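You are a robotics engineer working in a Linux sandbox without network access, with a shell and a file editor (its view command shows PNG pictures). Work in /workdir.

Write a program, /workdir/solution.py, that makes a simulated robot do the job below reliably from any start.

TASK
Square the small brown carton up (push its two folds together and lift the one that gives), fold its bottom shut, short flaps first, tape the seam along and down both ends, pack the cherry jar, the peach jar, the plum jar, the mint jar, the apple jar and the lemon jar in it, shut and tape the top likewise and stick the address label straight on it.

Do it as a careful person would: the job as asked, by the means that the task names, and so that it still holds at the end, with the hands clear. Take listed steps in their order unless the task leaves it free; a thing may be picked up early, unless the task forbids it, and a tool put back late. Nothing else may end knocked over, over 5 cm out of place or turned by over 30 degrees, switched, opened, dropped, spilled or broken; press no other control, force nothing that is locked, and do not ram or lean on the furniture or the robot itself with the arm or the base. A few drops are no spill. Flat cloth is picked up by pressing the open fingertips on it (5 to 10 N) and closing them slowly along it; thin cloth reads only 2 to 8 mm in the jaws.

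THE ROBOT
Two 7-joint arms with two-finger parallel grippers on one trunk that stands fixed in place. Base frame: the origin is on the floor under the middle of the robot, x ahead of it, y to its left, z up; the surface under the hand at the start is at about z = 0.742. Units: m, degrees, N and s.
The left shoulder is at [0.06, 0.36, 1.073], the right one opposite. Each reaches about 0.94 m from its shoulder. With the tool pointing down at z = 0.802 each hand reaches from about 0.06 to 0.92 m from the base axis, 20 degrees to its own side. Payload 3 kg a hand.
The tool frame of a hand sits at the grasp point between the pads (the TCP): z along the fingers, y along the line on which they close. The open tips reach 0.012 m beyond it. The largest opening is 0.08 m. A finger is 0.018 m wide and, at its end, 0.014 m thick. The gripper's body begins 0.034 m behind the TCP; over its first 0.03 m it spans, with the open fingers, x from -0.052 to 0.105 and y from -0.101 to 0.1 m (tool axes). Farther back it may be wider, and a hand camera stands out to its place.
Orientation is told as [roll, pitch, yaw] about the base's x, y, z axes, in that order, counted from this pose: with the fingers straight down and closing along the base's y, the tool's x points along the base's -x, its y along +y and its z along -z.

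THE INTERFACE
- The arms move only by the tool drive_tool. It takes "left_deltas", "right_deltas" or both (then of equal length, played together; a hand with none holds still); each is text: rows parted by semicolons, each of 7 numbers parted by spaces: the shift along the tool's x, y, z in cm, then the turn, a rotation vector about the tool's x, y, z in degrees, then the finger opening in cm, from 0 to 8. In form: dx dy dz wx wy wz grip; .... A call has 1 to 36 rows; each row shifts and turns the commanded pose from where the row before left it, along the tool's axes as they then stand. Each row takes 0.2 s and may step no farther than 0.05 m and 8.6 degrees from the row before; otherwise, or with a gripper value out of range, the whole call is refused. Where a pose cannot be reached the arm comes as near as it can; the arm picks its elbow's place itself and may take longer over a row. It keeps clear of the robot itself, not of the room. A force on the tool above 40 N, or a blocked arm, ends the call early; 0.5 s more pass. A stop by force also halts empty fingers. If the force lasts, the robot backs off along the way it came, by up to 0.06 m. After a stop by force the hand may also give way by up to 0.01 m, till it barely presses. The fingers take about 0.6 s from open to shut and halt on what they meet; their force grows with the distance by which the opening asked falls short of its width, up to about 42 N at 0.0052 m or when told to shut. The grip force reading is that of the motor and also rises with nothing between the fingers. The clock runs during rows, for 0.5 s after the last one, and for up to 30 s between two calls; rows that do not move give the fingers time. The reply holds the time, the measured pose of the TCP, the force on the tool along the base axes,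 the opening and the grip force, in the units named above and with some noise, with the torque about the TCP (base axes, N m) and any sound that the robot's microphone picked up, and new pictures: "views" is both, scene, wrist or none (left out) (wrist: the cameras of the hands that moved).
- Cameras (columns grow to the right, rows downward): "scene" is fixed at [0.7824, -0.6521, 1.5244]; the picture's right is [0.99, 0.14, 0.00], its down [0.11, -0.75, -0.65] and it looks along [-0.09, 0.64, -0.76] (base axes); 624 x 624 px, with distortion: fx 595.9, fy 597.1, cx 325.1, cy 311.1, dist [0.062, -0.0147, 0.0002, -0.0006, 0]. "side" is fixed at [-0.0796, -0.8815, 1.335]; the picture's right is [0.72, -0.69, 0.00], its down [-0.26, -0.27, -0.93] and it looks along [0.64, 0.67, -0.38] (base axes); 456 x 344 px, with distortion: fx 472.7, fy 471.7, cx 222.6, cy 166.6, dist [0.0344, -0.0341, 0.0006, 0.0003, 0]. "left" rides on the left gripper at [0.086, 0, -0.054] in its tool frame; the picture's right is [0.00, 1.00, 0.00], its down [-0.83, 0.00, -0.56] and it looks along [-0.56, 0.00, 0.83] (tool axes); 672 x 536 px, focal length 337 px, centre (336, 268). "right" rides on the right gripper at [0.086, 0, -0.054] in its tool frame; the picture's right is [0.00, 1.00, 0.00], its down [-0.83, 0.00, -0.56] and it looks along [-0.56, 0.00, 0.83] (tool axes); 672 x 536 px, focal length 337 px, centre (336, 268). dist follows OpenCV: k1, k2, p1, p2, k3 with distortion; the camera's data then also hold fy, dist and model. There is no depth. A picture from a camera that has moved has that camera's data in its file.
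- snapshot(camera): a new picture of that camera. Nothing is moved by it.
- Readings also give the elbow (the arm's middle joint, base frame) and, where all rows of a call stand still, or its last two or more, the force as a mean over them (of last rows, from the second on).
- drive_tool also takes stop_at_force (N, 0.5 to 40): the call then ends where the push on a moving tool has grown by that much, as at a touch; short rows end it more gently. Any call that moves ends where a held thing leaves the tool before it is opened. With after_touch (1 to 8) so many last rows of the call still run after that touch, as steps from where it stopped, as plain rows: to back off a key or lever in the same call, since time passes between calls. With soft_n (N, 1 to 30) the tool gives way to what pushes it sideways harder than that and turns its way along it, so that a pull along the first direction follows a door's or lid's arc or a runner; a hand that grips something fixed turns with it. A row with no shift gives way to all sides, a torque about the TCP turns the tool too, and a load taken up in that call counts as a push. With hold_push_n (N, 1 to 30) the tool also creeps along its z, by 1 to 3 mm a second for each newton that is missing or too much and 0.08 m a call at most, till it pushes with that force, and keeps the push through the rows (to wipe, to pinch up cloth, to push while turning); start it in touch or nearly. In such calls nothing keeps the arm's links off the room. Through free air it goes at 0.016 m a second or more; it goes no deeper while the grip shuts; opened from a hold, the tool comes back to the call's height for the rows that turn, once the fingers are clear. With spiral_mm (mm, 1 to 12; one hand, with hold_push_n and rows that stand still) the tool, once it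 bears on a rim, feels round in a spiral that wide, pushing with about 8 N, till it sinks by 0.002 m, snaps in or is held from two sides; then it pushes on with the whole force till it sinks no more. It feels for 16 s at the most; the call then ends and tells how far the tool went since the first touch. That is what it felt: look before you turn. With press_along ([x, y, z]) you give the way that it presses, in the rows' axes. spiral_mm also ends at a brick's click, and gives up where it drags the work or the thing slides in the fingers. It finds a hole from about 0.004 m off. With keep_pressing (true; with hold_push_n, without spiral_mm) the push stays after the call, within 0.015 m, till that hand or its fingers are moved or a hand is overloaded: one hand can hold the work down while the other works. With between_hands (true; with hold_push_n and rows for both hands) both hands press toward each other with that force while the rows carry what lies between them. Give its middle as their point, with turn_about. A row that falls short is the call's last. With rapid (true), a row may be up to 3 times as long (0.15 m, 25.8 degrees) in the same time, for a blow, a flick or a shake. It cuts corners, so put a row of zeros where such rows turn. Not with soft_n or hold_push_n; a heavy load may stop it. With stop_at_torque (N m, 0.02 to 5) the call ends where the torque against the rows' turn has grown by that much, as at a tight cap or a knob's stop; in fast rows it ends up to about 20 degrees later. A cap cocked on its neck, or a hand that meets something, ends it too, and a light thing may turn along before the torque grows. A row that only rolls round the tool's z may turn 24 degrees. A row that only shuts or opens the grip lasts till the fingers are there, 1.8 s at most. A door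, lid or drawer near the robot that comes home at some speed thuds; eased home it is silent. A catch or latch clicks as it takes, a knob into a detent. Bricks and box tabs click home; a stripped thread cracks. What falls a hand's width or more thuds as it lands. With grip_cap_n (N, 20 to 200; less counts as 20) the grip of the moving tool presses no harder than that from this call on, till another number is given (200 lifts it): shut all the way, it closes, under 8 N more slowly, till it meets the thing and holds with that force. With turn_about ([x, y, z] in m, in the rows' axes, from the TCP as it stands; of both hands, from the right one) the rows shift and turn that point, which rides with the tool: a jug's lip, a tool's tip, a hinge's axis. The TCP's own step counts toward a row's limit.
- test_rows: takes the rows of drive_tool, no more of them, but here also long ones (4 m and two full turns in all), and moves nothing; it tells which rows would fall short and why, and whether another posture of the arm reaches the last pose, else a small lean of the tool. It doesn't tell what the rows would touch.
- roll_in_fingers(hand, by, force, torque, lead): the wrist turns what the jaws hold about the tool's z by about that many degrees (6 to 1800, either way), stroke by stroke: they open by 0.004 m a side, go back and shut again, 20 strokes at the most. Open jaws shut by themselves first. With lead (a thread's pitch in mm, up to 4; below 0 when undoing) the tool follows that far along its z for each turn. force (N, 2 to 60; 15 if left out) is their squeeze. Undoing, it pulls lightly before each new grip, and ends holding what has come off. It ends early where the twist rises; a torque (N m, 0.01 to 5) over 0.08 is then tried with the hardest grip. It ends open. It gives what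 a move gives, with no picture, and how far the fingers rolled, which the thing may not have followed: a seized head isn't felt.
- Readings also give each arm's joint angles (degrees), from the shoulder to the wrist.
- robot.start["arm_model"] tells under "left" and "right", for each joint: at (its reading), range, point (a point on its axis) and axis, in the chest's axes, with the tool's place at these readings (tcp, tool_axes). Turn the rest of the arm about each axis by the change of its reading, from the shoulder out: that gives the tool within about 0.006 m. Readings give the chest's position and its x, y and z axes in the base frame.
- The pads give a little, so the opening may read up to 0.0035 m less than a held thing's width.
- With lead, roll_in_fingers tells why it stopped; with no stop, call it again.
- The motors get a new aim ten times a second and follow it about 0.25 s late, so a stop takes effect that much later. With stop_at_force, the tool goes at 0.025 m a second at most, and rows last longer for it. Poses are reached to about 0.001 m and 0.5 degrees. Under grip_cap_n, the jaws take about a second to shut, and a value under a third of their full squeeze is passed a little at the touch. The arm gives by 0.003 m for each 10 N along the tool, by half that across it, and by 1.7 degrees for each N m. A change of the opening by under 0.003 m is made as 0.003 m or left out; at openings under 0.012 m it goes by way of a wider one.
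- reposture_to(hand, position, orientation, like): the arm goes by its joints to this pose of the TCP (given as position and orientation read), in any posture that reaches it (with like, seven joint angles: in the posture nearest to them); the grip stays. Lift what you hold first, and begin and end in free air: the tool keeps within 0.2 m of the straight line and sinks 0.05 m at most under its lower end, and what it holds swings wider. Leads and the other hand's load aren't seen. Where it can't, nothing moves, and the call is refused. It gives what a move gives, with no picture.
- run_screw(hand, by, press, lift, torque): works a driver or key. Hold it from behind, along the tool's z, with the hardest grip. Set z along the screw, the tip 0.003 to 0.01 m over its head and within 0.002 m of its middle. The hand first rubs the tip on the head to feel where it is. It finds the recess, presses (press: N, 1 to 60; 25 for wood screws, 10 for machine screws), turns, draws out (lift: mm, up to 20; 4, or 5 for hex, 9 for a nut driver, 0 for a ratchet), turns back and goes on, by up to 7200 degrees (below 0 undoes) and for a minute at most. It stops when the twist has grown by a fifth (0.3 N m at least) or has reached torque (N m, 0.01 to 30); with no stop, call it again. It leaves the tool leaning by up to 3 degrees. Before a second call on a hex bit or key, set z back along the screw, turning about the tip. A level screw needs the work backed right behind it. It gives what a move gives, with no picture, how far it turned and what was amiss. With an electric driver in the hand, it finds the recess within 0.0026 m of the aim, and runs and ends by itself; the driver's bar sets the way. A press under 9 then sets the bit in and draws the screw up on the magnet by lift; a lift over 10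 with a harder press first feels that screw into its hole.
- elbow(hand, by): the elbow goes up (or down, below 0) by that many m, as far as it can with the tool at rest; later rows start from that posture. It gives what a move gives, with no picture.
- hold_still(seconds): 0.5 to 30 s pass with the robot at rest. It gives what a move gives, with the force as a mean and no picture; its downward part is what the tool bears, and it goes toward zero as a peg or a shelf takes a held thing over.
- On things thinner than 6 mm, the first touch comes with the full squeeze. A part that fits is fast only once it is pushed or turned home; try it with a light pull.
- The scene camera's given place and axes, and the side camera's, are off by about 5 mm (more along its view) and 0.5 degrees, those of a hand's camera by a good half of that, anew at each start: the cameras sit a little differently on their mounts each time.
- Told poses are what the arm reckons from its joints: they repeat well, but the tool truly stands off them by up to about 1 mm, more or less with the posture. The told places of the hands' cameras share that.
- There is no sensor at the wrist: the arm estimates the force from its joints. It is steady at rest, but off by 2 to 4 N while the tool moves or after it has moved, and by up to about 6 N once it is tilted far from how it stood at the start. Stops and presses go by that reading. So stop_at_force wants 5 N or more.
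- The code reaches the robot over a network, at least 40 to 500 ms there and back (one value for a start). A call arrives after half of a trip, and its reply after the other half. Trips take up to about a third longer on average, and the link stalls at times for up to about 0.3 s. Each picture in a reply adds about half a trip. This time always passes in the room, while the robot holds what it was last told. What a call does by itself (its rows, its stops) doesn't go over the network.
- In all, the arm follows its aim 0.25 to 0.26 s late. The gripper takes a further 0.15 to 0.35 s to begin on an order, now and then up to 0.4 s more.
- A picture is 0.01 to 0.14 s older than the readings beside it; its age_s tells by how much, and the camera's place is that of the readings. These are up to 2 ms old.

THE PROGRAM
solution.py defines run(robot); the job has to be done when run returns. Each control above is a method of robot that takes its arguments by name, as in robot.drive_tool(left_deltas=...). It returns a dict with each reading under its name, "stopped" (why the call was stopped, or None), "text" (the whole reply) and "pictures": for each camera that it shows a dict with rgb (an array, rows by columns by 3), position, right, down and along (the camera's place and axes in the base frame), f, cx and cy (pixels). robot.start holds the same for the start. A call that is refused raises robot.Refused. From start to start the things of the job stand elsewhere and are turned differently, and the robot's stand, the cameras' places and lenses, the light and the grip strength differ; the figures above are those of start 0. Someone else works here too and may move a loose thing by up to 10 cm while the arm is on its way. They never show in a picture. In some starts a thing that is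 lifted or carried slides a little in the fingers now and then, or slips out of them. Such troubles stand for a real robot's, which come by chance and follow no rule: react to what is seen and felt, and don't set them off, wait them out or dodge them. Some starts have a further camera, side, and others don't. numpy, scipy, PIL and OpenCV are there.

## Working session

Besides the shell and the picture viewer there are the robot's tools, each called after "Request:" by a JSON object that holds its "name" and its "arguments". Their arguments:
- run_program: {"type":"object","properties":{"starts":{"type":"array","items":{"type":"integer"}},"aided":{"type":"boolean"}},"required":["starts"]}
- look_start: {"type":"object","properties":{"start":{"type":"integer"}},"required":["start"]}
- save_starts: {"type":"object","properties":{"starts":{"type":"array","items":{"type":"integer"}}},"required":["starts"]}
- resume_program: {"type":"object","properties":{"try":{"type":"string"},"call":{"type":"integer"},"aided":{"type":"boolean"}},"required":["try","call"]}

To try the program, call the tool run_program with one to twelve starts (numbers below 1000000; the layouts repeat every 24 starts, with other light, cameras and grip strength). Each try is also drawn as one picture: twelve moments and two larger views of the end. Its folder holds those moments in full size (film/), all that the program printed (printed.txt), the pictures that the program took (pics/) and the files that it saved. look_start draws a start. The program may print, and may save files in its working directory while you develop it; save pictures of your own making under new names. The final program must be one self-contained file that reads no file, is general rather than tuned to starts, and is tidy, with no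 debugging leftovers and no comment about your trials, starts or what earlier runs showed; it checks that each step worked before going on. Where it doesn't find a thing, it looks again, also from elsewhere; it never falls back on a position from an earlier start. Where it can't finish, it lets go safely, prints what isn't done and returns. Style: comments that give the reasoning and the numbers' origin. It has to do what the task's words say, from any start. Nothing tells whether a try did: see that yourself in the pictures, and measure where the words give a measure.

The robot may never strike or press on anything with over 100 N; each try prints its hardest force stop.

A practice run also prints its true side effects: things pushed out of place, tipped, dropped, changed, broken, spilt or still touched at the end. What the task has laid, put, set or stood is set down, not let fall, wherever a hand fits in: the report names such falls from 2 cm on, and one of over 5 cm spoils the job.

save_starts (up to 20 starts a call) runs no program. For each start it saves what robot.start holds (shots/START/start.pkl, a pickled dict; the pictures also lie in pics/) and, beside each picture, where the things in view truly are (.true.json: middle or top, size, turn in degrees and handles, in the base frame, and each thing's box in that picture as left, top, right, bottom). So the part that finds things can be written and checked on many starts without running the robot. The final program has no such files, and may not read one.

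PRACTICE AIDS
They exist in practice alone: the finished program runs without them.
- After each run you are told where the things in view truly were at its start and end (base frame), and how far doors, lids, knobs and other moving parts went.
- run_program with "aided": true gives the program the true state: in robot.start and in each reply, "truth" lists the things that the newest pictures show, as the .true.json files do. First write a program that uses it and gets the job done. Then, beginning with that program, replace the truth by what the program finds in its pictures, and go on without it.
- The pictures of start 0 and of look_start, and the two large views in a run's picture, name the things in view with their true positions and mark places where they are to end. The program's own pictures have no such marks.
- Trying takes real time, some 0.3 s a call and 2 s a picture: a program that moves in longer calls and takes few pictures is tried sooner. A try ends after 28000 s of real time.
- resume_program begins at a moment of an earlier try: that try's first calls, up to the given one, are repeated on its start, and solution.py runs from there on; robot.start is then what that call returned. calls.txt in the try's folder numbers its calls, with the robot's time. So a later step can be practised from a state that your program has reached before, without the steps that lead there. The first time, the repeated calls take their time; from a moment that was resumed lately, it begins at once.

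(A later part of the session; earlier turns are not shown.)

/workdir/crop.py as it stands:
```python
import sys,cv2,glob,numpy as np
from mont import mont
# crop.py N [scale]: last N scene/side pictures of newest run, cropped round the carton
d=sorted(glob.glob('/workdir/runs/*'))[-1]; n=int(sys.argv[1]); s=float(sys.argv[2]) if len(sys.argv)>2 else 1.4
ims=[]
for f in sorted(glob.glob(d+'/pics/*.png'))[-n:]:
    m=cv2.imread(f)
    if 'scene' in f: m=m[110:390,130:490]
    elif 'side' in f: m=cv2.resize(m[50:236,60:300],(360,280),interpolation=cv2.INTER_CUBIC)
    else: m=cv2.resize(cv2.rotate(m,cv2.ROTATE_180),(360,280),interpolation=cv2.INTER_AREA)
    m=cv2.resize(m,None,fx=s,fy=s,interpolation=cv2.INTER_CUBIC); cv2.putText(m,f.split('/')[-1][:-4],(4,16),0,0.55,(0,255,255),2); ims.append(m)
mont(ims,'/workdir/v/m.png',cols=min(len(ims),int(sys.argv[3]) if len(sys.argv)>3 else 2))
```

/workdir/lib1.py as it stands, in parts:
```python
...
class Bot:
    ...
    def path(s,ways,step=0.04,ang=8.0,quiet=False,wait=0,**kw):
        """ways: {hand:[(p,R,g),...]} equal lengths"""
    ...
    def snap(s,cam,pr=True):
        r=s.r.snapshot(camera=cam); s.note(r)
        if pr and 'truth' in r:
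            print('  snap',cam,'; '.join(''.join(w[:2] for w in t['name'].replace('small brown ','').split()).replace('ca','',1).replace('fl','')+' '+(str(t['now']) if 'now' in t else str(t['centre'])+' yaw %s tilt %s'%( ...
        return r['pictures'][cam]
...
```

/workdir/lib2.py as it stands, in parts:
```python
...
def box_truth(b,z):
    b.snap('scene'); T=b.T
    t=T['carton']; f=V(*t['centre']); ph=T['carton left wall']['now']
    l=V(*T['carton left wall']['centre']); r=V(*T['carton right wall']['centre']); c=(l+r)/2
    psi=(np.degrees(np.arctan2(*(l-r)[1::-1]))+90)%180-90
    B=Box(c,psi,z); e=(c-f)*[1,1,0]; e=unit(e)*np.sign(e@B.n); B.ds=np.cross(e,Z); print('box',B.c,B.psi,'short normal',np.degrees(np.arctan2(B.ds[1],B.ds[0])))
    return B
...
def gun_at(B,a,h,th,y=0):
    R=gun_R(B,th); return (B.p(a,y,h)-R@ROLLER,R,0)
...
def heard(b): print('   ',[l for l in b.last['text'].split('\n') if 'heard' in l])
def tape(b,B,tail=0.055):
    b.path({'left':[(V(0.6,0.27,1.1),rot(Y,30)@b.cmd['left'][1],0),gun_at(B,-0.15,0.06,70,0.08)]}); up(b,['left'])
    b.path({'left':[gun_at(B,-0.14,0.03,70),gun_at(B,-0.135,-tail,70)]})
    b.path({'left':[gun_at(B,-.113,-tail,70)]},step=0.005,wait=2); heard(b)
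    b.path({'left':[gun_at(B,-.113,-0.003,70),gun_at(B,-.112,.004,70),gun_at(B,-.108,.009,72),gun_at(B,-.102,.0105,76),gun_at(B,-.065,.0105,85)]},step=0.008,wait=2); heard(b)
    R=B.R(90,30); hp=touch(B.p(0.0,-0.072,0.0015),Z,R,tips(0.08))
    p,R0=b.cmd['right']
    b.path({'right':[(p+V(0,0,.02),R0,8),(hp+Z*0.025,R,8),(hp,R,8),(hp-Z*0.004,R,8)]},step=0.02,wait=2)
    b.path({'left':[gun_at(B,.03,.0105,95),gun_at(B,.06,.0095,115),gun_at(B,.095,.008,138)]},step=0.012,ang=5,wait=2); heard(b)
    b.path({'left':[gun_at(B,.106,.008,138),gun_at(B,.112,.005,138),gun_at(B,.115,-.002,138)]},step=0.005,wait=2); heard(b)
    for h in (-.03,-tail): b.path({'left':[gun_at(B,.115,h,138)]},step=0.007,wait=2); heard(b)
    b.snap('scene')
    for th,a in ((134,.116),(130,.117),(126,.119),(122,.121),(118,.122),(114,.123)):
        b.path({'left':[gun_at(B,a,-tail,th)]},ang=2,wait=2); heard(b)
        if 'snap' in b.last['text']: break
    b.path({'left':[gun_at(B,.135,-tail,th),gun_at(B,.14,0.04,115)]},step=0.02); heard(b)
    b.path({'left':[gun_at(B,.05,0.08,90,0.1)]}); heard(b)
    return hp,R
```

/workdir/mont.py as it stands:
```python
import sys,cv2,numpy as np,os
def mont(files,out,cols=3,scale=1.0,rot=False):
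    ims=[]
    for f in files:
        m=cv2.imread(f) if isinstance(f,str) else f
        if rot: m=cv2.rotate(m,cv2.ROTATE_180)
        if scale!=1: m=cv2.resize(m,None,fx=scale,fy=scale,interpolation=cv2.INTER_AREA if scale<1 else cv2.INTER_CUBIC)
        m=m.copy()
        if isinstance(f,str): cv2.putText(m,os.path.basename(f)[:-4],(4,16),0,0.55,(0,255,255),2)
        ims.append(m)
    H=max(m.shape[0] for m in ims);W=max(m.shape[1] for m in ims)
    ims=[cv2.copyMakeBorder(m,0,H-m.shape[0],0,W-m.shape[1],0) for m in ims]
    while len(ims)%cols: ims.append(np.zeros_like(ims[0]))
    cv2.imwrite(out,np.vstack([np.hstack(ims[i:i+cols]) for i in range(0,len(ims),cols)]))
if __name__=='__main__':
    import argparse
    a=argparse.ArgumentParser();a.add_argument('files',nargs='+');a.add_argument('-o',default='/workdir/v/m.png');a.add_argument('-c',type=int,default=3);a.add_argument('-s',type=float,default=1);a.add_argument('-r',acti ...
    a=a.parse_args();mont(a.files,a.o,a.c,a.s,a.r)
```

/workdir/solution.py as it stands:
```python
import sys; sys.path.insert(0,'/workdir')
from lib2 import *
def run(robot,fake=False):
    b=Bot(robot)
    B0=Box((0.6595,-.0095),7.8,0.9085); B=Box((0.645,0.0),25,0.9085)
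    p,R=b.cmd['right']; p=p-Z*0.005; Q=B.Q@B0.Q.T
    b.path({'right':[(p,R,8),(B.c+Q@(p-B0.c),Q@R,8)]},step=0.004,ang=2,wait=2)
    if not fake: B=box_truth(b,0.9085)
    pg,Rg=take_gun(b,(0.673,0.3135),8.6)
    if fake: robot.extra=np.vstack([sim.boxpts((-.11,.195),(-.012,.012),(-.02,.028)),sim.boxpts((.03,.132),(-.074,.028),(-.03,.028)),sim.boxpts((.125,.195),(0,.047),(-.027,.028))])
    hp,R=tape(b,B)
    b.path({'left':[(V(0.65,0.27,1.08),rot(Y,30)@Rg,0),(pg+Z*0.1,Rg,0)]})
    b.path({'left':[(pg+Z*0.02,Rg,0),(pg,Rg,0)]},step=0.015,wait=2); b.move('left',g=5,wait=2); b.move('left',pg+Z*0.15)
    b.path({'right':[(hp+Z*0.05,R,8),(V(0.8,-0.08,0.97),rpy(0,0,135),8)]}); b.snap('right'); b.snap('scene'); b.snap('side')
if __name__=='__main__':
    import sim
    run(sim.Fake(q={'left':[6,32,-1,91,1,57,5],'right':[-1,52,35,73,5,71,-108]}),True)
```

Request:
{"name": "resume_program", "arguments": {"try": "031_start0", "call": 148, "aided": true}}

```text
start 0: the program ran to its end; ended at 375 s after 34 calls; force stops 0; side effects: none; picture: runs/036_start0/film.png
truly, at the start (base frame, m): small brown carton middle [0.71, 0.045, 0.744], turned -90.0 degrees; cherry jar middle [0.645, 0.215, 0.77], turned -105.0 degrees; small brown carton inside top [0.67, 0.045, 0.82], turned -90.0 degrees; peach jar middle [0.736, 0.18, 0.77], turned -87.0 degrees; plum jar middle [0.809, 0.215, 0.77], turned -91.0 degrees; mint jar middle [0.636, -0.4, 0.77], turned -87.0 degrees; apple jar middle [0.667, -0.257, 0.77], turned -166.0 degrees; lemon jar middle [0.897, -0.303, 0.77], turned -11.0 degrees; address label middle [0.76, -0.395, 0.817], turned -90.0 degrees; small brown carton left bottom flap middle [0.63, 0.075, 0.75], turned to 0.0 degrees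 (shut 90.0, open 0.0); small brown carton front bottom flap middle [0.626, 0.045, 0.744], turned to 0.0 degrees (shut 90.0, open 0.0); small brown carton right bottom flap middle [0.63, -0.135, 0.746], turned to -0.0 degrees (shut 90.0, open 0.0); small brown carton back bottom flap middle [0.626, -0.105, 0.753], turned to 0.0 degrees (shut 90.0, open 0.0); small brown carton left wall middle [0.71, 0.075, 0.75], turned to 2.0 degrees (shut 90.0, open 0.0); label feeder middle [0.786, -0.395, 0.779], turned -90.0 degrees; small brown carton right wall middle [0.71, -0.135, 0.746], turned to 2.0 degrees (shut 90.0, open 0.0)
truly, at the end (base frame, m): small brown carton middle [0.772, -0.052, 0.863], turned 1.0 degrees; cherry jar middle [0.584, 0.4, 0.77], turned -105.0 degrees; small brown carton inside top [0.77, 0.025, 0.903], turned 1.0 degrees; peach jar middle [0.661, 0.41, 0.77], turned -117.0 degrees; plum jar middle [0.585, 0.252, 0.77], turned -91.0 degrees; mint jar middle [0.681, -0.55, 0.77], turned -87.0 degrees; apple jar middle [0.6, -0.55, 0.77], turned -166.0 degrees; lemon jar middle [0.897, -0.303, 0.77], turned -11.0 degrees; address label middle [0.76, -0.395, 0.817], turned -90.0 degrees; small brown carton front bottom flap middle [0.771, -0.014, 0.909], turned to 90.3 degrees (shut 90.0, open 0.0); small brown carton right bottom flap middle [0.838, 0.027, 0.905], turned to 90.0 degrees (shut 90.0, open 0.0); small brown carton left bottom flap middle [0.701, 0.023, 0.905], turned to 90.0 degrees (shut 90.0, open 0.0); small brown carton back bottom flap middle [0.769, 0.064, 0.909], turned to 90.1 degrees (shut 90.0, open 0.0); red tape gun middle [0.755, 0.344, 0.771], turned 9.0 degrees; small brown carton right wall middle [0.876, 0.028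, 0.863], turned to 89.9 degrees (shut 90.0, open 0.0); small brown carton front top flap middle [0.772, -0.052, 0.78], turned to -1.0 degrees (shut 90.0, open 0.0)
truly, parts that move: small brown carton left bottom flap turns from 90 (shut) to 0 (open) degrees: 0 at the start, 0 to 90 on the way, 90 at the end; small brown carton front bottom flap turns from 90 (shut) to 0 (open) degrees: 0 at the start, 0 to 90.3 on the way, 90.3 at the end; small brown carton right bottom flap turns from 90 (shut) to 0 (open) degrees: -0 at the start, -0 to 90 on the way, 90 at the end; small brown carton back bottom flap turns from 90 (shut) to 0 (open) degrees: 0 at the start, 0 to 90.3 on the way, 90.1 at the end; small brown carton left wall turns from 90 (shut) to 0 (open) degrees: 2 at the start, 2 to 90 on the way, 89.9 at the end; small brown carton right wall turns from 90 (shut) to 0 (open) degrees: 2 at the start, 2 to 90 on the way, 89.9 at the end; small brown carton back wall turns from 90 (shut) to 0 (open) degrees: 90.1 at the start, 90.1 to 90.1 on the way, 90.1 at the end; small brown carton left top flap turns from 90 (shut) to 0 (open) degrees: -0.7 at the start, -0.7 to -0.7 on the way, -0.7 at the end
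```

```bash
cd /workdir; W=170 ./lg; python3 crop.py 4 1.3 2
```

```text
/workdir/runs/036_start0
   r [0.6706, 0.0126, 0.925] [-0.1, -32.9, 146.4] F [4.7, 0.9, 23.3] T [-0.35, 0.07, -0.42] g 0.0794 0.0 [4, 58, 36, 61, 0, 83, -117]  
  snap scene  [0.669, -0.078, 0.863] yaw 10.0 tilt 90; babo 90.3; frbo 90.3; ribo 90.0; lebo 90.0; bawa 90.1; riwa 89.9; lewa 89.9
box [ 0.656  -0.002   0.9085] 9.727578551401592 short normal 9.70665240933972
   l [0.722, 0.3226, 0.7709] [-0.4, 0.0, -171.5] F [0.3, -0.3, 0.9] T [0.07, 0.1, 0.13] g 0.0499 0.0 [-16, 48, 21, 98, -26, 40, -153]  
   l [0.7222, 0.3229, 0.7717] [0.0, -0.1, -171.5] F [-2.1, 0.5, 5.6] T [0.13, 0.29, 0.06] g 0.022 42.4 [-17, 48, 22, 98, -26, 40, -153]  
   l [0.7222, 0.3221, 0.9201] [-0.2, -0.2, -171.5] F [-0.9, 0.1, -4.4] T [-0.01, 0.32, 0.17] g 0.022 42.1 [-21, 33, 28, 99, -19, 53, -157]  
   l [0.4012, 0.0363, 1.1262] [89.0, -69.6, -169.5] F [2.7, 3.3, -3.8] T [-0.05, 0.21, -0.32] g 0.022 41.8 [-13, -32, 38, 159, 123, 80, -151]  
   l [0.4286, -0.0398, 1.0112] [89.5, -69.8, -169.9] F [2.4, 0.7, -2.6] T [0.36, 0.16, -0.05] g 0.022 41.8 [8, 3, 26, 147, 129, 69, -178]  
   l [0.448, -0.0368, 1.0113] [89.5, -71.2, -169.9] F [-3.3, 0.2, -3.5] T [-0.04, 0.63, 0.12] g 0.022 41.7 [7, 6, 25, 144, 126, 68, -176]  
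    []
   l [0.5371, -0.0239, 1.0998] [90.1, -87.1, -170.8] F [-7.4, 1.2, 6.4] T [-0.11, 1.51, -0.23] g 0.0254 42.2 [4, 4, 22, 131, 116, 65, -144]  
    ['heard: rip, rip']
   r [0.6686, -0.074, 0.9157] [-1.2, -29.9, 100.3] F [-3.7, -4.4, 5.6] T [0.47, -0.31, -0.04] g 0.0794 0.2 [-10, 35, 34, 104, 16, 42, -94]  
   l [0.8592, 0.0331, 1.0657] [-89.7, -41.1, 9.6] F [1.7, 3.8, 3.8] T [0.15, 0.68, -0.29] g 0.022 41.7 [5, 58, 12, 54, 89, 66, -65]  
    ['heard: rip']
   l [0.8787, 0.0366, 1.0588] [-90.1, -40.1, 10.0] F [4.5, 1.5, 9.5] T [-0.12, 1.41, -0.26] g 0.0226 41.3 [7, 67, 11, 41, 87, 67, -59]  
    ['heard: rip']
   l [0.8786, 0.0366, 1.0315] [-90.1, -39.5, 10.0] F [4.3, 2.5, 12.1] T [0.19, 1.87, -0.22] g 0.0264 41.7 [6, 70, 12, 40, 87, 67, -60]  
    ['heard: rip']
   l [0.878, 0.0376, 1.0088] [-89.7, -37.6, 9.4] F [4.0, 3.3, 17.7] T [0.21, 2.83, -0.3] g 0.0295 42.2 [7, 72, 12, 38, 86, 68, -58]  
    []
  snap scene  [0.773, -0.053, 0.863] yaw 2.0 tilt 90; lebo 90.0; lewa 90.0; ribo 90.0; frbo 90.3; riwa 90.0; babo 90.1
   l [0.8691, 0.0356, 1.0172] [-90.1, -41.5, 9.8] F [4.4, 3.2, 16.6] T [0.02, 2.82, -0.48] g 0.0301 41.8 [5, 67, 13, 47, 88, 67, -66]  
    []
   l [0.8596, 0.0342, 1.0257] [-90.1, -45.3, 9.6] F [6.2, 2.8, 17.7] T [-0.29, 2.91, -0.35] g 0.0304 42.0 [5, 62, 14, 53, 88, 66, -72]  
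    []
   l [0.8493, 0.0318, 1.0327] [-90.0, -48.7, 9.6] F [6.0, 2.7, 20.8] T [-0.05, 3.18, -0.59] g 0.0307 41.7 [4, 59, 14, 58, 89, 66, -77]  
    []
   l [0.8403, 0.0301, 1.0394] [-90.1, -52.4, 9.5] F [7.4, 4.1, 23.4] T [-0.44, 3.47, -0.62] g 0.0316 41.8 [3, 56, 15, 62, 90, 66, -82]  
    []
   l [0.8288, 0.0286, 1.0445] [-90.4, -56.2, 9.9] F [7.4, 3.0, 25.0] T [-0.5, 3.7, -0.6] g 0.0325 42.6 [4, 53, 13, 67, 92, 66, -88]  
    []
   l [0.8187, 0.0271, 1.0486] [-91.9, -59.8, 11.0] F [7.1, 4.3, 26.9] T [-0.59, 3.78, -0.66] g 0.0338 41.8 [4, 50, 14, 71, 93, 66, -93]  
    []
   l [0.8375, 0.0288, 1.126] [-89.4, -65.6, 9.1] F [2.1, 1.7, -4.0] T [0.26, -0.04, -0.22] g 0.022 42.1 [4, 49, 13, 63, 89, 65, -88]  
    []
   l [0.6527, 0.1, 1.1694] [-84.1, -89.8, 3.8] F [2.9, -0.1, -5.1] T [0.2, 0.15, -0.32] g 0.022 41.8 [-7, 9, 16, 116, 99, 74, -126]  
    ['heard: snap']
   l [0.721, 0.3217, 0.8706] [0.2, -0.7, -171.4] F [-0.3, 1.3, -4.5] T [-0.31, 0.28, -0.02] g 0.022 42.4 [0, 34, 4, 101, -3, 46, -166]  
   l [0.7213, 0.322, 0.7725] [0.0, 1.1, -171.4] F [0.0, 1.4, -1.0] T [-0.29, -0.43, 0.09] g 0.022 42.0 [1, 44, 2, 100, -3, 35, -166]  
   l [0.7211, 0.3221, 0.7712] [0.0, 0.1, -171.4] F [-1.0, 0.7, -2.5] T [-0.06, 0.0, 0.06] g 0.0499 0.0 [1, 45, 3, 99, -3, 36, -166]  
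   l [0.7205, 0.3215, 0.921] [0.0, 0.1, -171.4] F [0.9, 2.3, -1.4] T [-0.24, 0.16, -0.01] g 0.0499 0.0 [-1, 29, 5, 101, -3, 50, -166]  
   r [0.8008, -0.0818, 0.9608] [0.3, 0.4, 135.0] F [-1.5, 0.8, -2.1] T [-0.12, -0.1, -0.05] g 0.0797 0.0 [11, 59, 21, 45, -19, 79, -109]  
  snap right  [0.772, -0.052, 0.863] yaw 1.0 tilt 90; frbo 90.3; ribo 90.0; lebo 90.0; babo 90.1; riwa 89.9; frto -1.0
  snap scene  [0.772, -0.052, 0.863] yaw 1.0 tilt 90; frbo 90.3; ribo 90.0; lebo 90.0; babo 90.1; riwa 89.9; frto -1.0
  snap side  [0.772, -0.052, 0.863] yaw 1.0 tilt 90; frbo 90.3; ribo 90.0; lebo 90.0; babo 90.1; riwa 89.9; frto -1.0
```

View /workdir/v/m.png

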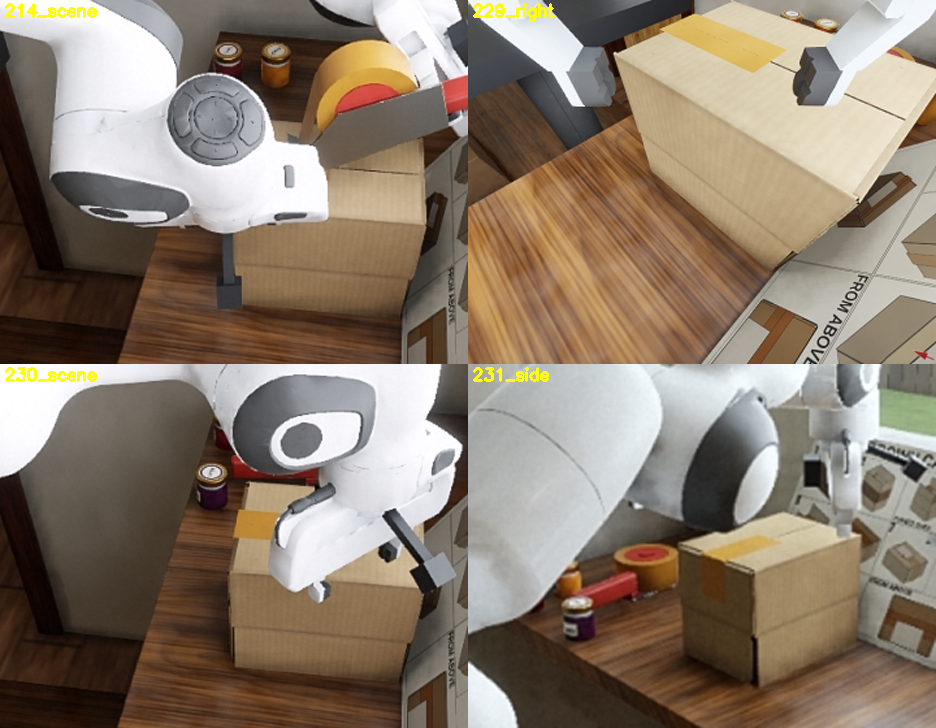

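```bash
cd /workdir
python3 - <<'E'
s=open('lib2.py').read()
s=s.replace("b.path({'left':[gun_at(B,-.113,-0.003,70),gun_at(B,-.112,.004,70),gun_at(B,-.108,.009,72),gun_at(B,-.102,.0105,76),gun_at(B,-.065,.0105,85)]},step=0.008,wait=2); heard(b)",
"b.path({'left':[gun_at(B,-.114,-0.008,70),gun_at(B,-.116,.004,72),gun_at(B,-.114,.012,76),gun_at(B,-.108,.016,82),gun_at(B,-.1,.015,90),gun_at(B,-.098,.012,94)]},step=0.008,wait=2); heard(b)\n    b.path({'left':[gun_at(B,-.07,.0105,98)]},step=0.008,wait=2); heard(b); b.snap('scene')")
s=s.replace("gun_at(B,.03,.0105,95),gun_at(B,.06,.0095,115)","gun_at(B,.0,.0105,104),gun_at(B,.05,.0095,115)")
s=s.replace("gun_at(B,.106,.008,138),gun_at(B,.112,.005,138),gun_at(B,.115,-.002,138)","gun_at(B,.106,.009,138),gun_at(B,.115,.008,138),gun_at(B,.12,.002,138),gun_at(B,.118,-.006,138),gun_at(B,.115,-.012,138)")
open('lib2.py','w').write(s)
s=open('solution.py').read()
s=s.replace("""    b.path({'right':[(p,R,8),(B.c+Q@(p-B0.c),Q@R,8)]},step=0.004,ang=2,wait=2)
    if not fake: B=box_truth(b,0.9085)
""","    B=B0\n")
open('solution.py','w').write(s)
E
python3 solution.py | tail -22
```

```text
  8 l arms 79 wall 64 l[29,4,4,146,127,71,-176]
  9 l arms 87 wall 120 l[28,6,3,143,125,71,-175]
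 10 l arms 35 wall 103 l[25,4,0,130,115,67,-136]
 11 l arms 14 wall 122 l[24,10,-1,123,112,68,-129]
 12 r arms 14 wall 131 r[-10,34,34,104,17,42,-92]
 13 l arms 17 wall 134 lq4 45 l[15,64,-6,45,102,73,-62]
 14 l FAIL LEFT ROW 3 arms 35 wall 136 llim 3 lq4 13 l[22,88,-69,20,161,79,-47]
 15 l FAIL LEFT ROW 0 arms 35 wall 148 llim 3 lq4 17 l[20,90,-69,17,161,78,-48]
 16 l FAIL LEFT ROW 0 arms 39 wall 140 llim 3 lq4 14 l[19,92,-68,14,161,76,-49]
 17 l FAIL LEFT ROW 0 arms 37 wall 154 llim 3 lq4 19 l[21,90,-66,19,159,78,-54]
 18 l FAIL LEFT ROW 1 arms 37 wall 130 llim 3 lq4 9 l[14,89,-25,9,118,72,-58]
 19 l FAIL LEFT ROW 0 arms 37 wall 171 llim 3 lq4 9 l[12,88,3,9,90,71,-62]
 20 l FAIL LEFT ROW 0 arms 36 wall 175 llim 3 lq4 9 l[12,88,3,9,90,72,-65]
 21 l FAIL LEFT ROW 0 arms 36 wall 176 llim 3 lq4 9 l[12,88,2,9,90,72,-69]
 22 l FAIL LEFT ROW 0 arms 35 wall 177 llim 3 lq4 9 l[12,88,2,9,90,73,-73]
 23 l FAIL LEFT ROW 0 arms 36 wall 176 llim 3 lq4 9 l[12,81,0,9,90,72,-64]
 24 l FAIL LEFT ROW 0 arms 54 wall 135 llim 3 lq4 9 l[5,75,-3,9,90,97,-84]
 25 l FAIL LEFT ROW 0 arms 158 wall 73 llim 3 lq4 9 l[9,88,-91,9,90,104,-172]
 26 l FAIL LEFT ROW 0 arms 284 wall 76 llim 3 lq4 9 lz 43 l[9,96,-72,9,73,93,-171]
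 27 l FAIL LEFT ROW 0 arms 298 wall 78 llim 3 lq4 9 lz 43 l[9,96,-72,9,73,93,-171]
 28 l FAIL LEFT ROW 0 arms 281 wall 76 llim 3 lq4 9 l[9,84,-92,9,90,109,-172]
 29 r arms 210 wall 76 rq4 44 r[11,59,21,44,-18,79,-109]
```

Request:
{"name": "resume_program", "arguments": {"try": "031_start0", "call": 148, "aided": true}}

```text
start 0: the program ran to its end; ended at 370 s after 34 calls; force stops 0; side effects: none; picture: runs/037_start0/film.png
truly, at the start (base frame, m): small brown carton middle [0.71, 0.045, 0.744], turned -90.0 degrees; cherry jar middle [0.645, 0.215, 0.77], turned -105.0 degrees; small brown carton inside top [0.67, 0.045, 0.82], turned -90.0 degrees; peach jar middle [0.736, 0.18, 0.77], turned -87.0 degrees; plum jar middle [0.809, 0.215, 0.77], turned -91.0 degrees; mint jar middle [0.636, -0.4, 0.77], turned -87.0 degrees; apple jar middle [0.667, -0.257, 0.77], turned -166.0 degrees; lemon jar middle [0.897, -0.303, 0.77], turned -11.0 degrees; address label middle [0.76, -0.395, 0.817], turned -90.0 degrees; small brown carton left bottom flap middle [0.63, 0.075, 0.75], turned to 0.0 degrees (shut 90.0, open 0.0); small brown carton front bottom flap middle [0.626, 0.045, 0.744], turned to 0.0 degrees (shut 90.0, open 0.0); small brown carton right bottom flap middle [0.63, -0.135, 0.746], turned to -0.0 degrees (shut 90.0, open 0.0); small brown carton back bottom flap middle [0.626, -0.105, 0.753], turned to 0.0 degrees (shut 90.0, open 0.0); small brown carton left wall middle [0.71, 0.075, 0.75], turned to 2.0 degrees (shut 90.0, open 0.0); label feeder middle [0.786, -0.395, 0.779], turned -90.0 degrees; small brown carton right wall middle [0.71, -0.135, 0.746], turned to 2.0 degrees (shut 90.0, open 0.0)
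truly, at the end (base frame, m): small brown carton middle [0.313, -0.045, 0.051], turned 101.0 degrees; cherry jar middle [0.584, 0.4, 0.77], turned -105.0 degrees; peach jar middle [0.661, 0.41, 0.77], turned -117.0 degrees; plum jar middle [0.585, 0.252, 0.77], turned -91.0 degrees; mint jar middle [0.681, -0.55, 0.77], turned -87.0 degrees; apple jar middle [0.6, -0.55, 0.77], turned -166.0 degrees; lemon jar middle [0.897, -0.303, 0.77], turned -11.0 degrees; address label middle [0.76, -0.395, 0.817], turned -90.0 degrees; carton leaflet middle [1.004, -0.035, 0.875], turned -90.0 degrees; red tape gun middle [0.691, 0.145, 0.802], turned -54.0 degrees; label feeder middle [0.786, -0.395, 0.779], turned -90.0 degrees
truly, parts that move: small brown carton left bottom flap turns from 90 (shut) to 0 (open) degrees: 0 at the start, 0 to 90 on the way, 90 at the end; small brown carton front bottom flap turns from 90 (shut) to 0 (open) degrees: 0 at the start, 0 to 90.4 on the way, 90.3 at the end; small brown carton right bottom flap turns from 90 (shut) to 0 (open) degrees: -0 at the start, -0 to 90 on the way, 90 at the end; small brown carton back bottom flap turns from 90 (shut) to 0 (open) degrees: 0 at the start, 0 to 90.3 on the way, 90.3 at the end; small brown carton left wall turns from 90 (shut) to 0 (open) degrees: 2 at the start, 2 to 89.9 on the way, 89.9 at the end; small brown carton right wall turns from 90 (shut) to 0 (open) degrees: 2 at the start, 2 to 89.9 on the way, 89.9 at the end; small brown carton back wall turns from 90 (shut) to 0 (open) degrees: 90.1 at the start, 90.1 to 90.1 on the way, 90.1 at the end
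```

```bash
cd /workdir; W=170 ./lg; python3 crop.py 4 1.3 2
```

```text
/workdir/runs/037_start0
   l [0.7219, 0.3219, 0.7706] [-0.4, 0.1, -171.4] F [0.6, 1.4, -0.6] T [-0.13, 0.21, 0.17] g 0.0499 0.0 [-16, 48, 22, 98, -26, 39, -152]  
   l [0.7219, 0.3221, 0.7701] [-0.1, 0.1, -171.4] F [0.6, 1.6, -1.2] T [-0.31, 0.23, 0.19] g 0.022 41.9 [-17, 48, 22, 98, -26, 39, -152]  
   l [0.7224, 0.3218, 0.9206] [-0.1, -0.1, -171.4] F [-0.5, 1.0, -5.1] T [-0.16, 0.22, 0.03] g 0.022 41.7 [-21, 33, 28, 99, -19, 53, -156]  
   l [0.4061, 0.0375, 1.1253] [89.4, -69.6, -171.7] F [2.9, 2.4, -5.4] T [0.12, 0.2, -0.22] g 0.022 41.5 [-14, -29, 37, 158, 121, 81, -152]  
   l [0.4314, -0.0403, 1.0105] [89.5, -70.0, -171.9] F [2.9, 2.5, -3.8] T [0.13, 0.18, -0.19] g 0.022 42.1 [15, 4, 18, 146, 126, 70, -177]  
   l [0.4521, -0.0375, 1.0113] [89.3, -71.5, -171.6] F [-3.3, 2.3, -3.4] T [-0.09, 0.94, -0.01] g 0.022 42.2 [14, 6, 17, 143, 124, 70, -174]  
    []
   l [0.5403, -0.0258, 1.1064] [-88.5, -86.6, 6.0] F [0.1, 2.5, 5.1] T [-0.01, 0.11, -0.25] g 0.022 41.9 [11, 5, 14, 130, 114, 66, -136]  
    ['heard: rip, rip']
   l [0.5811, -0.0207, 1.1075] [-89.7, -82.0, 7.5] F [-0.8, 1.0, 10.1] T [0.22, 0.19, -0.03] g 0.022 42.2 [10, 10, 13, 123, 111, 66, -130]  
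    ['heard: rip']
  snap scene  [0.67, -0.086, 0.863] yaw 8.0 tilt 90; babo 90.3; ribo 90.0; frbo 90.3; lebo 90.0; bawa 90.1; riwa 89.9
   r [0.6699, -0.0816, 0.9253] [0.0, -29.9, 97.7] F [-9.1, -1.2, 25.0] T [-0.11, 0.29, -0.18] g 0.0797 0.3 [-11, 34, 34, 104, 17, 43, -92]  
   l [0.8633, 0.0187, 1.0655] [-89.7, -40.8, 7.7] F [1.2, 1.9, 4.3] T [0.06, 0.78, -0.31] g 0.022 41.6 [9, 64, 6, 46, 91, 69, -61]  
    ['heard: rip, rip, rip, rip, rip']
SHORT ['left hand out of reach, approached as far as the arm can: row 5 (row 5: the arm is stretched; short by 0.005 m and 0.0 degrees)']
   l [0.8764, 0.0213, 1.0657] [-89.7, -41.1, 7.7] F [1.5, 1.4, 3.7] T [0.03, 0.67, -0.3] g 0.022 42.2 [10, 73, 5, 30, 89, 70, -54]  
    []
SHORT ['left hand out of reach, approached as far as the arm can: row 4 (row 4: the arm is stretched; short by 0.008 m and 0.0 degrees)']
   l [0.8797, 0.0221, 1.0482] [-90.0, -39.9, 8.3] F [4.1, 2.9, 10.4] T [0.16, 1.44, -0.23] g 0.0242 42.1 [-5, 89, 81, 30, 11, 56, -44]  
    []
SHORT ['left hand out of reach, approached as far as the arm can: row 2 (row 2: the arm is stretched; short by 0.007 m and 0.0 degrees)']
   l [0.8789, 0.0224, 1.0418] [-90.4, -40.1, 8.6] F [2.1, 1.7, 8.6] T [-0.1, 1.7, -0.01] g 0.0251 42.7 [-6, 90, 83, 33, 8, 55, -45]  
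    ['heard: rip']
  snap scene  [0.67, -0.085, 0.863] yaw 8.0 tilt 90; frbo 90.3; ribo 90.0; lebo 90.0; babo 90.3; riwa 89.9; lewa 89.9
   l [0.8745, 0.0218, 1.0135] [-89.7, -43.8, 7.0] F [5.5, 3.8, 18.0] T [-0.14, 3.13, -0.51] g 0.0322 42.5 [-4, 93, 87, 28, 4, 58, -49]  
    ['heard: rip']
   l [0.8664, 0.0194, 1.0205] [-89.8, -47.1, 7.3] F [5.4, 4.1, 20.4] T [-0.16, 3.42, -0.39] g 0.0325 41.8 [-13, 92, 85, 45, 6, 50, -53]  
    []
   l [0.8569, 0.0192, 1.0279] [-90.5, -50.8, 8.0] F [6.7, 2.2, 21.6] T [-0.46, 3.51, -0.46] g 0.0332 42.2 [-17, 90, 83, 53, 10, 47, -58]  
    []
   l [0.8465, 0.0172, 1.0334] [-90.6, -54.4, 7.9] F [7.5, 3.2, 25.0] T [-0.67, 3.76, -0.58] g 0.0344 41.3 [-19, 87, 81, 59, 14, 44, -63]  
    []
   l [0.8351, 0.0164, 1.038] [-91.4, -58.3, 8.5] F [7.5, 2.7, 26.1] T [-0.69, 3.74, -0.41] g 0.036 42.0 [-22, 85, 80, 64, 18, 42, -70]  
    []
   l [0.8243, 0.0148, 1.0419] [-92.0, -61.6, 8.9] F [7.2, 3.9, 28.5] T [-0.87, 3.96, -0.55] g 0.0372 42.2 [-24, 85, 81, 69, 18, 40, -73]  
    []
   l [0.8389, 0.0141, 1.1224] [-88.4, -68.1, 6.1] F [2.3, 1.8, -4.0] T [0.15, 0.02, -0.26] g 0.022 42.3 [-21, 78, 81, 63, 16, 42, -71]  
    ['heard: snap']
   l [0.7758, 0.0241, 1.1342] [-88.2, -76.7, 6.2] F [2.0, 0.1, -4.1] T [0.26, 0.18, -0.24] g 0.022 42.2 [-35, 77, 87, 88, 17, 30, -81] stopped in row 4 (left hand): the a
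    []
   l [0.7678, 0.0396, 1.13] [-72.5, -79.5, -15.0] F [1.9, 0.5, -4.3] T [0.09, -0.03, -0.24] g 0.022 41.8 [-36, 76, 85, 86, 14, 40, -82] stopped in row 3 (left hand): the 
   l [0.7655, 0.0456, 1.1175] [-56.1, -80.6, -33.7] F [2.3, 2.5, -4.2] T [0.08, -0.1, -0.22] g 0.022 41.7 [-36, 75, 84, 84, 12, 43, -83] stopped in row 3 (left hand): the
   l [0.7653, 0.0461, 1.1189] [-56.5, -80.5, -33.4] F [3.2, 2.4, -0.6] T [0.02, 0.01, -0.3] g 0.0499 0.0 [-36, 75, 84, 84, 12, 44, -83]  
   l [0.7638, 0.0334, 1.1185] [-56.0, -80.6, -34.0] F [3.0, 3.8, 1.2] T [0.25, 0.19, -0.3] g 0.0499 0.0 [-35, 75, 84, 84, 12, 43, -83] stopped in row 2 (left hand): the a
   r [0.7994, -0.0793, 0.9696] [0.0, -0.1, 135.3] F [-0.9, 1.7, -2.5] T [-0.18, -0.11, -0.11] g 0.0797 0.0 [11, 59, 22, 44, -19, 79, -109]  
  snap right  [0.313, -0.045, 0.051] yaw 101.0 tilt 90; le [1.004, -0.035, 0.875] yaw -90.0 tilt 0
  snap scene  [0.313, -0.045, 0.051] yaw 101.0 tilt 90; le [1.004, -0.035, 0.875] yaw -90.0 tilt 0
  snap side  [0.313, -0.045, 0.051] yaw 101.0 tilt 90; le [1.004, -0.035, 0.875] yaw -90.0 tilt 0
```

View /workdir/v/m.png

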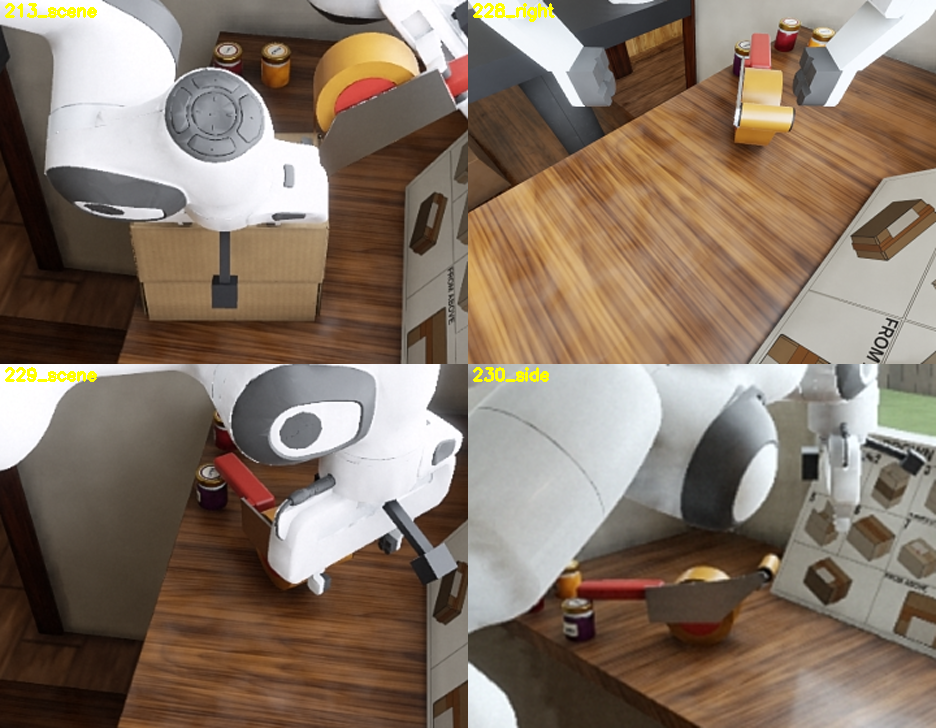

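```bash
cd /workdir; cat runs/027_start0/solution.py; cut -c1-200 runs/027_start0/log.txt | head -12; cat runs/028_start0/solution.py;  cat runs/020_start0/solution.py
```

```text
import sys; sys.path.insert(0,'/workdir')
from lib2 import *
def run(robot):
    b=Bot(robot)
    b.snap('scene'); T=b.T
    b.both(([0.6,0.2,1.1],rpy(0,0,-90),4),([0.55,-0.3,1.1],rpy(0,0,45),0))
    c=V(0.712,-0.037,0.9675); R=rpy(0,0,-93)
    b.path({'left':[(c+Z*0.1,R,4),(c,R,4)]})
    b.move('left',g=0,grip_cap_n=25)
    c2=V(0.655-0.0067,0.0+0.076,0.9675)
    b.path({'left':[(c+Z*0.015,R,0),(c2+Z*0.015,rpy(0,0,5),0),(c2,None,0)]},wait=2)
    b.move('left',g=3,grip_cap_n=200); b.move('left',c2+Z*0.1)
    B=box_truth(b,0.9085); print(B.c,B.psi)
    splay(b,B)
    B=box_truth(b,0.9085); print(B.c,B.psi)
    crease_shorts(b,B)
  snap scene  [0.557, -0.023, 0.863] yaw -93.0 tilt 90; lebo -7.8; ribo -9.4; lewa 86.2; frbo 0.1; riwa 86.2; babo -0.0; bawa 93.8
   l [0.6004, 0.2001, 1.0991] [-0.2, 0.0, -90.1] F [0.2, -0.1, -0.3] T [0.12, 0.17, 0.01] g 0.04 0.1 [-11, 2, 28, 112, -1, 66, -73]  
   r [0.5514, -0.3007, 1.0988] [0.3, 0.0, 45.2] F [-1.3, 1.7, -1.7] T [-0.24, -0.14, 0.07] g 0.0081 0.0 [-14, -11, 20, 126, 4, 65, -42]  
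   l [0.7113, -0.0374, 0.968] [-0.3, 0.1, -92.8] F [0.0, 0.9, 0.1] T [0.01, 0.12, 0.1] g 0.04 0.1 [15, 50, 28, 62, -22, 73, -52]  
   l [0.7121, -0.0374, 0.9672] [-0.3, -0.3, -92.9] F [0.3, 0.9, -0.4] T [0.06, 0.13, 0.12] g 0.0034 25.4 [14, 50, 28, 62, -22, 72, -52]  
   l [0.6485, 0.0752, 0.9678] [-0.2, 0.2, 4.7] F [1.3, 2.4, 0.2] T [-0.16, 0.2, 0.12] g 0.0034 25.6 [12, 25, 16, 101, -8, 56, 35]  
   l [0.6485, 0.0752, 0.9678] [-0.2, 0.3, 4.7] F [1.5, 2.5, -0.1] T [-0.16, 0.29, 0.12] g 0.0304 0.1 [12, 25, 16, 101, -8, 56, 35]  
   l [0.6479, 0.0763, 1.068] [-0.2, 0.2, 4.7] F [-0.6, 0.8, -1.7] T [0.11, 0.02, 0.17] g 0.0304 0.1 [11, 19, 17, 94, -6, 68, 34]  
  snap scene  [0.644, -0.078, 0.863] yaw 5.0 tilt 90; babo -0.2; ribo -9.4; lebo -7.8; frbo 0.1; bawa 97.9; riwa 82.1; lewa 82.1
[ 0.637  -0.002   0.9085] 5.0
   l [0.6316, 0.0569, 0.9819] [-0.2, -14.8, -85.3] F [-1.9, 2.0, 0.4] T [-0.19, -0.06, 0.04] g 0.0 29.3 [-1, 21, 29, 109, 4, 45, -63]  
   r [0.6419, -0.0615, 0.9811] [0.0, -14.7, 95.2] F [-1.5, 0.0, -1.7] T [-0.02, -0.11, 0.04] g 0.0003 0.1 [-4, 24, 31, 105, 2, 49, -72]  
import sys; sys.path.insert(0,'/workdir')
from lib2 import *
def run(robot):
    b=Bot(robot)
    B=box_truth(b,0.9085)
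    crease_shorts(b,B)
    B=box_truth(b,0.9085)
    close_longs(b,B)
import sys; sys.path.insert(0,'/workdir')
from lib1 import *
def run(robot):
    b=Bot(robot)
    T=lambda a,psi=10: rot(Y,-a)@rot(X,psi)@rpy(0,0,-90)
    b.move('right',[0.55,-0.4,1.0],rpy(0,0,0))
    b.path({'left':[([0.58,0.1,0.97],T(0),5),([0.53,-0.02,0.92],T(45),5),([0.52,-0.02,0.834],T(90),5)]})
    b.snap('left')
    b.move('left',[0.572,-0.02,0.834],step=0.02)
    b.move('left',g=0,grip_cap_n=25)
    b.snap('scene')
    b.path({'left':[([0.575,-0.02,0.9],T(85),0),([0.62,-0.02,0.98],T(45),0),([0.70,-0.02,0.99],T(0),0)]},step=0.03,ang=6)
    b.snap('scene'); b.snap('side')
    b.move('left',[0.70,-0.02,0.742+0.243-0.0175],step=0.01,wait=1)
    b.snap('scene')
    b.move('left',g=5)
    b.move('left',[0.70,-0.02,1.08])
    b.snap('scene'); b.snap('side');b.snap('left')
```

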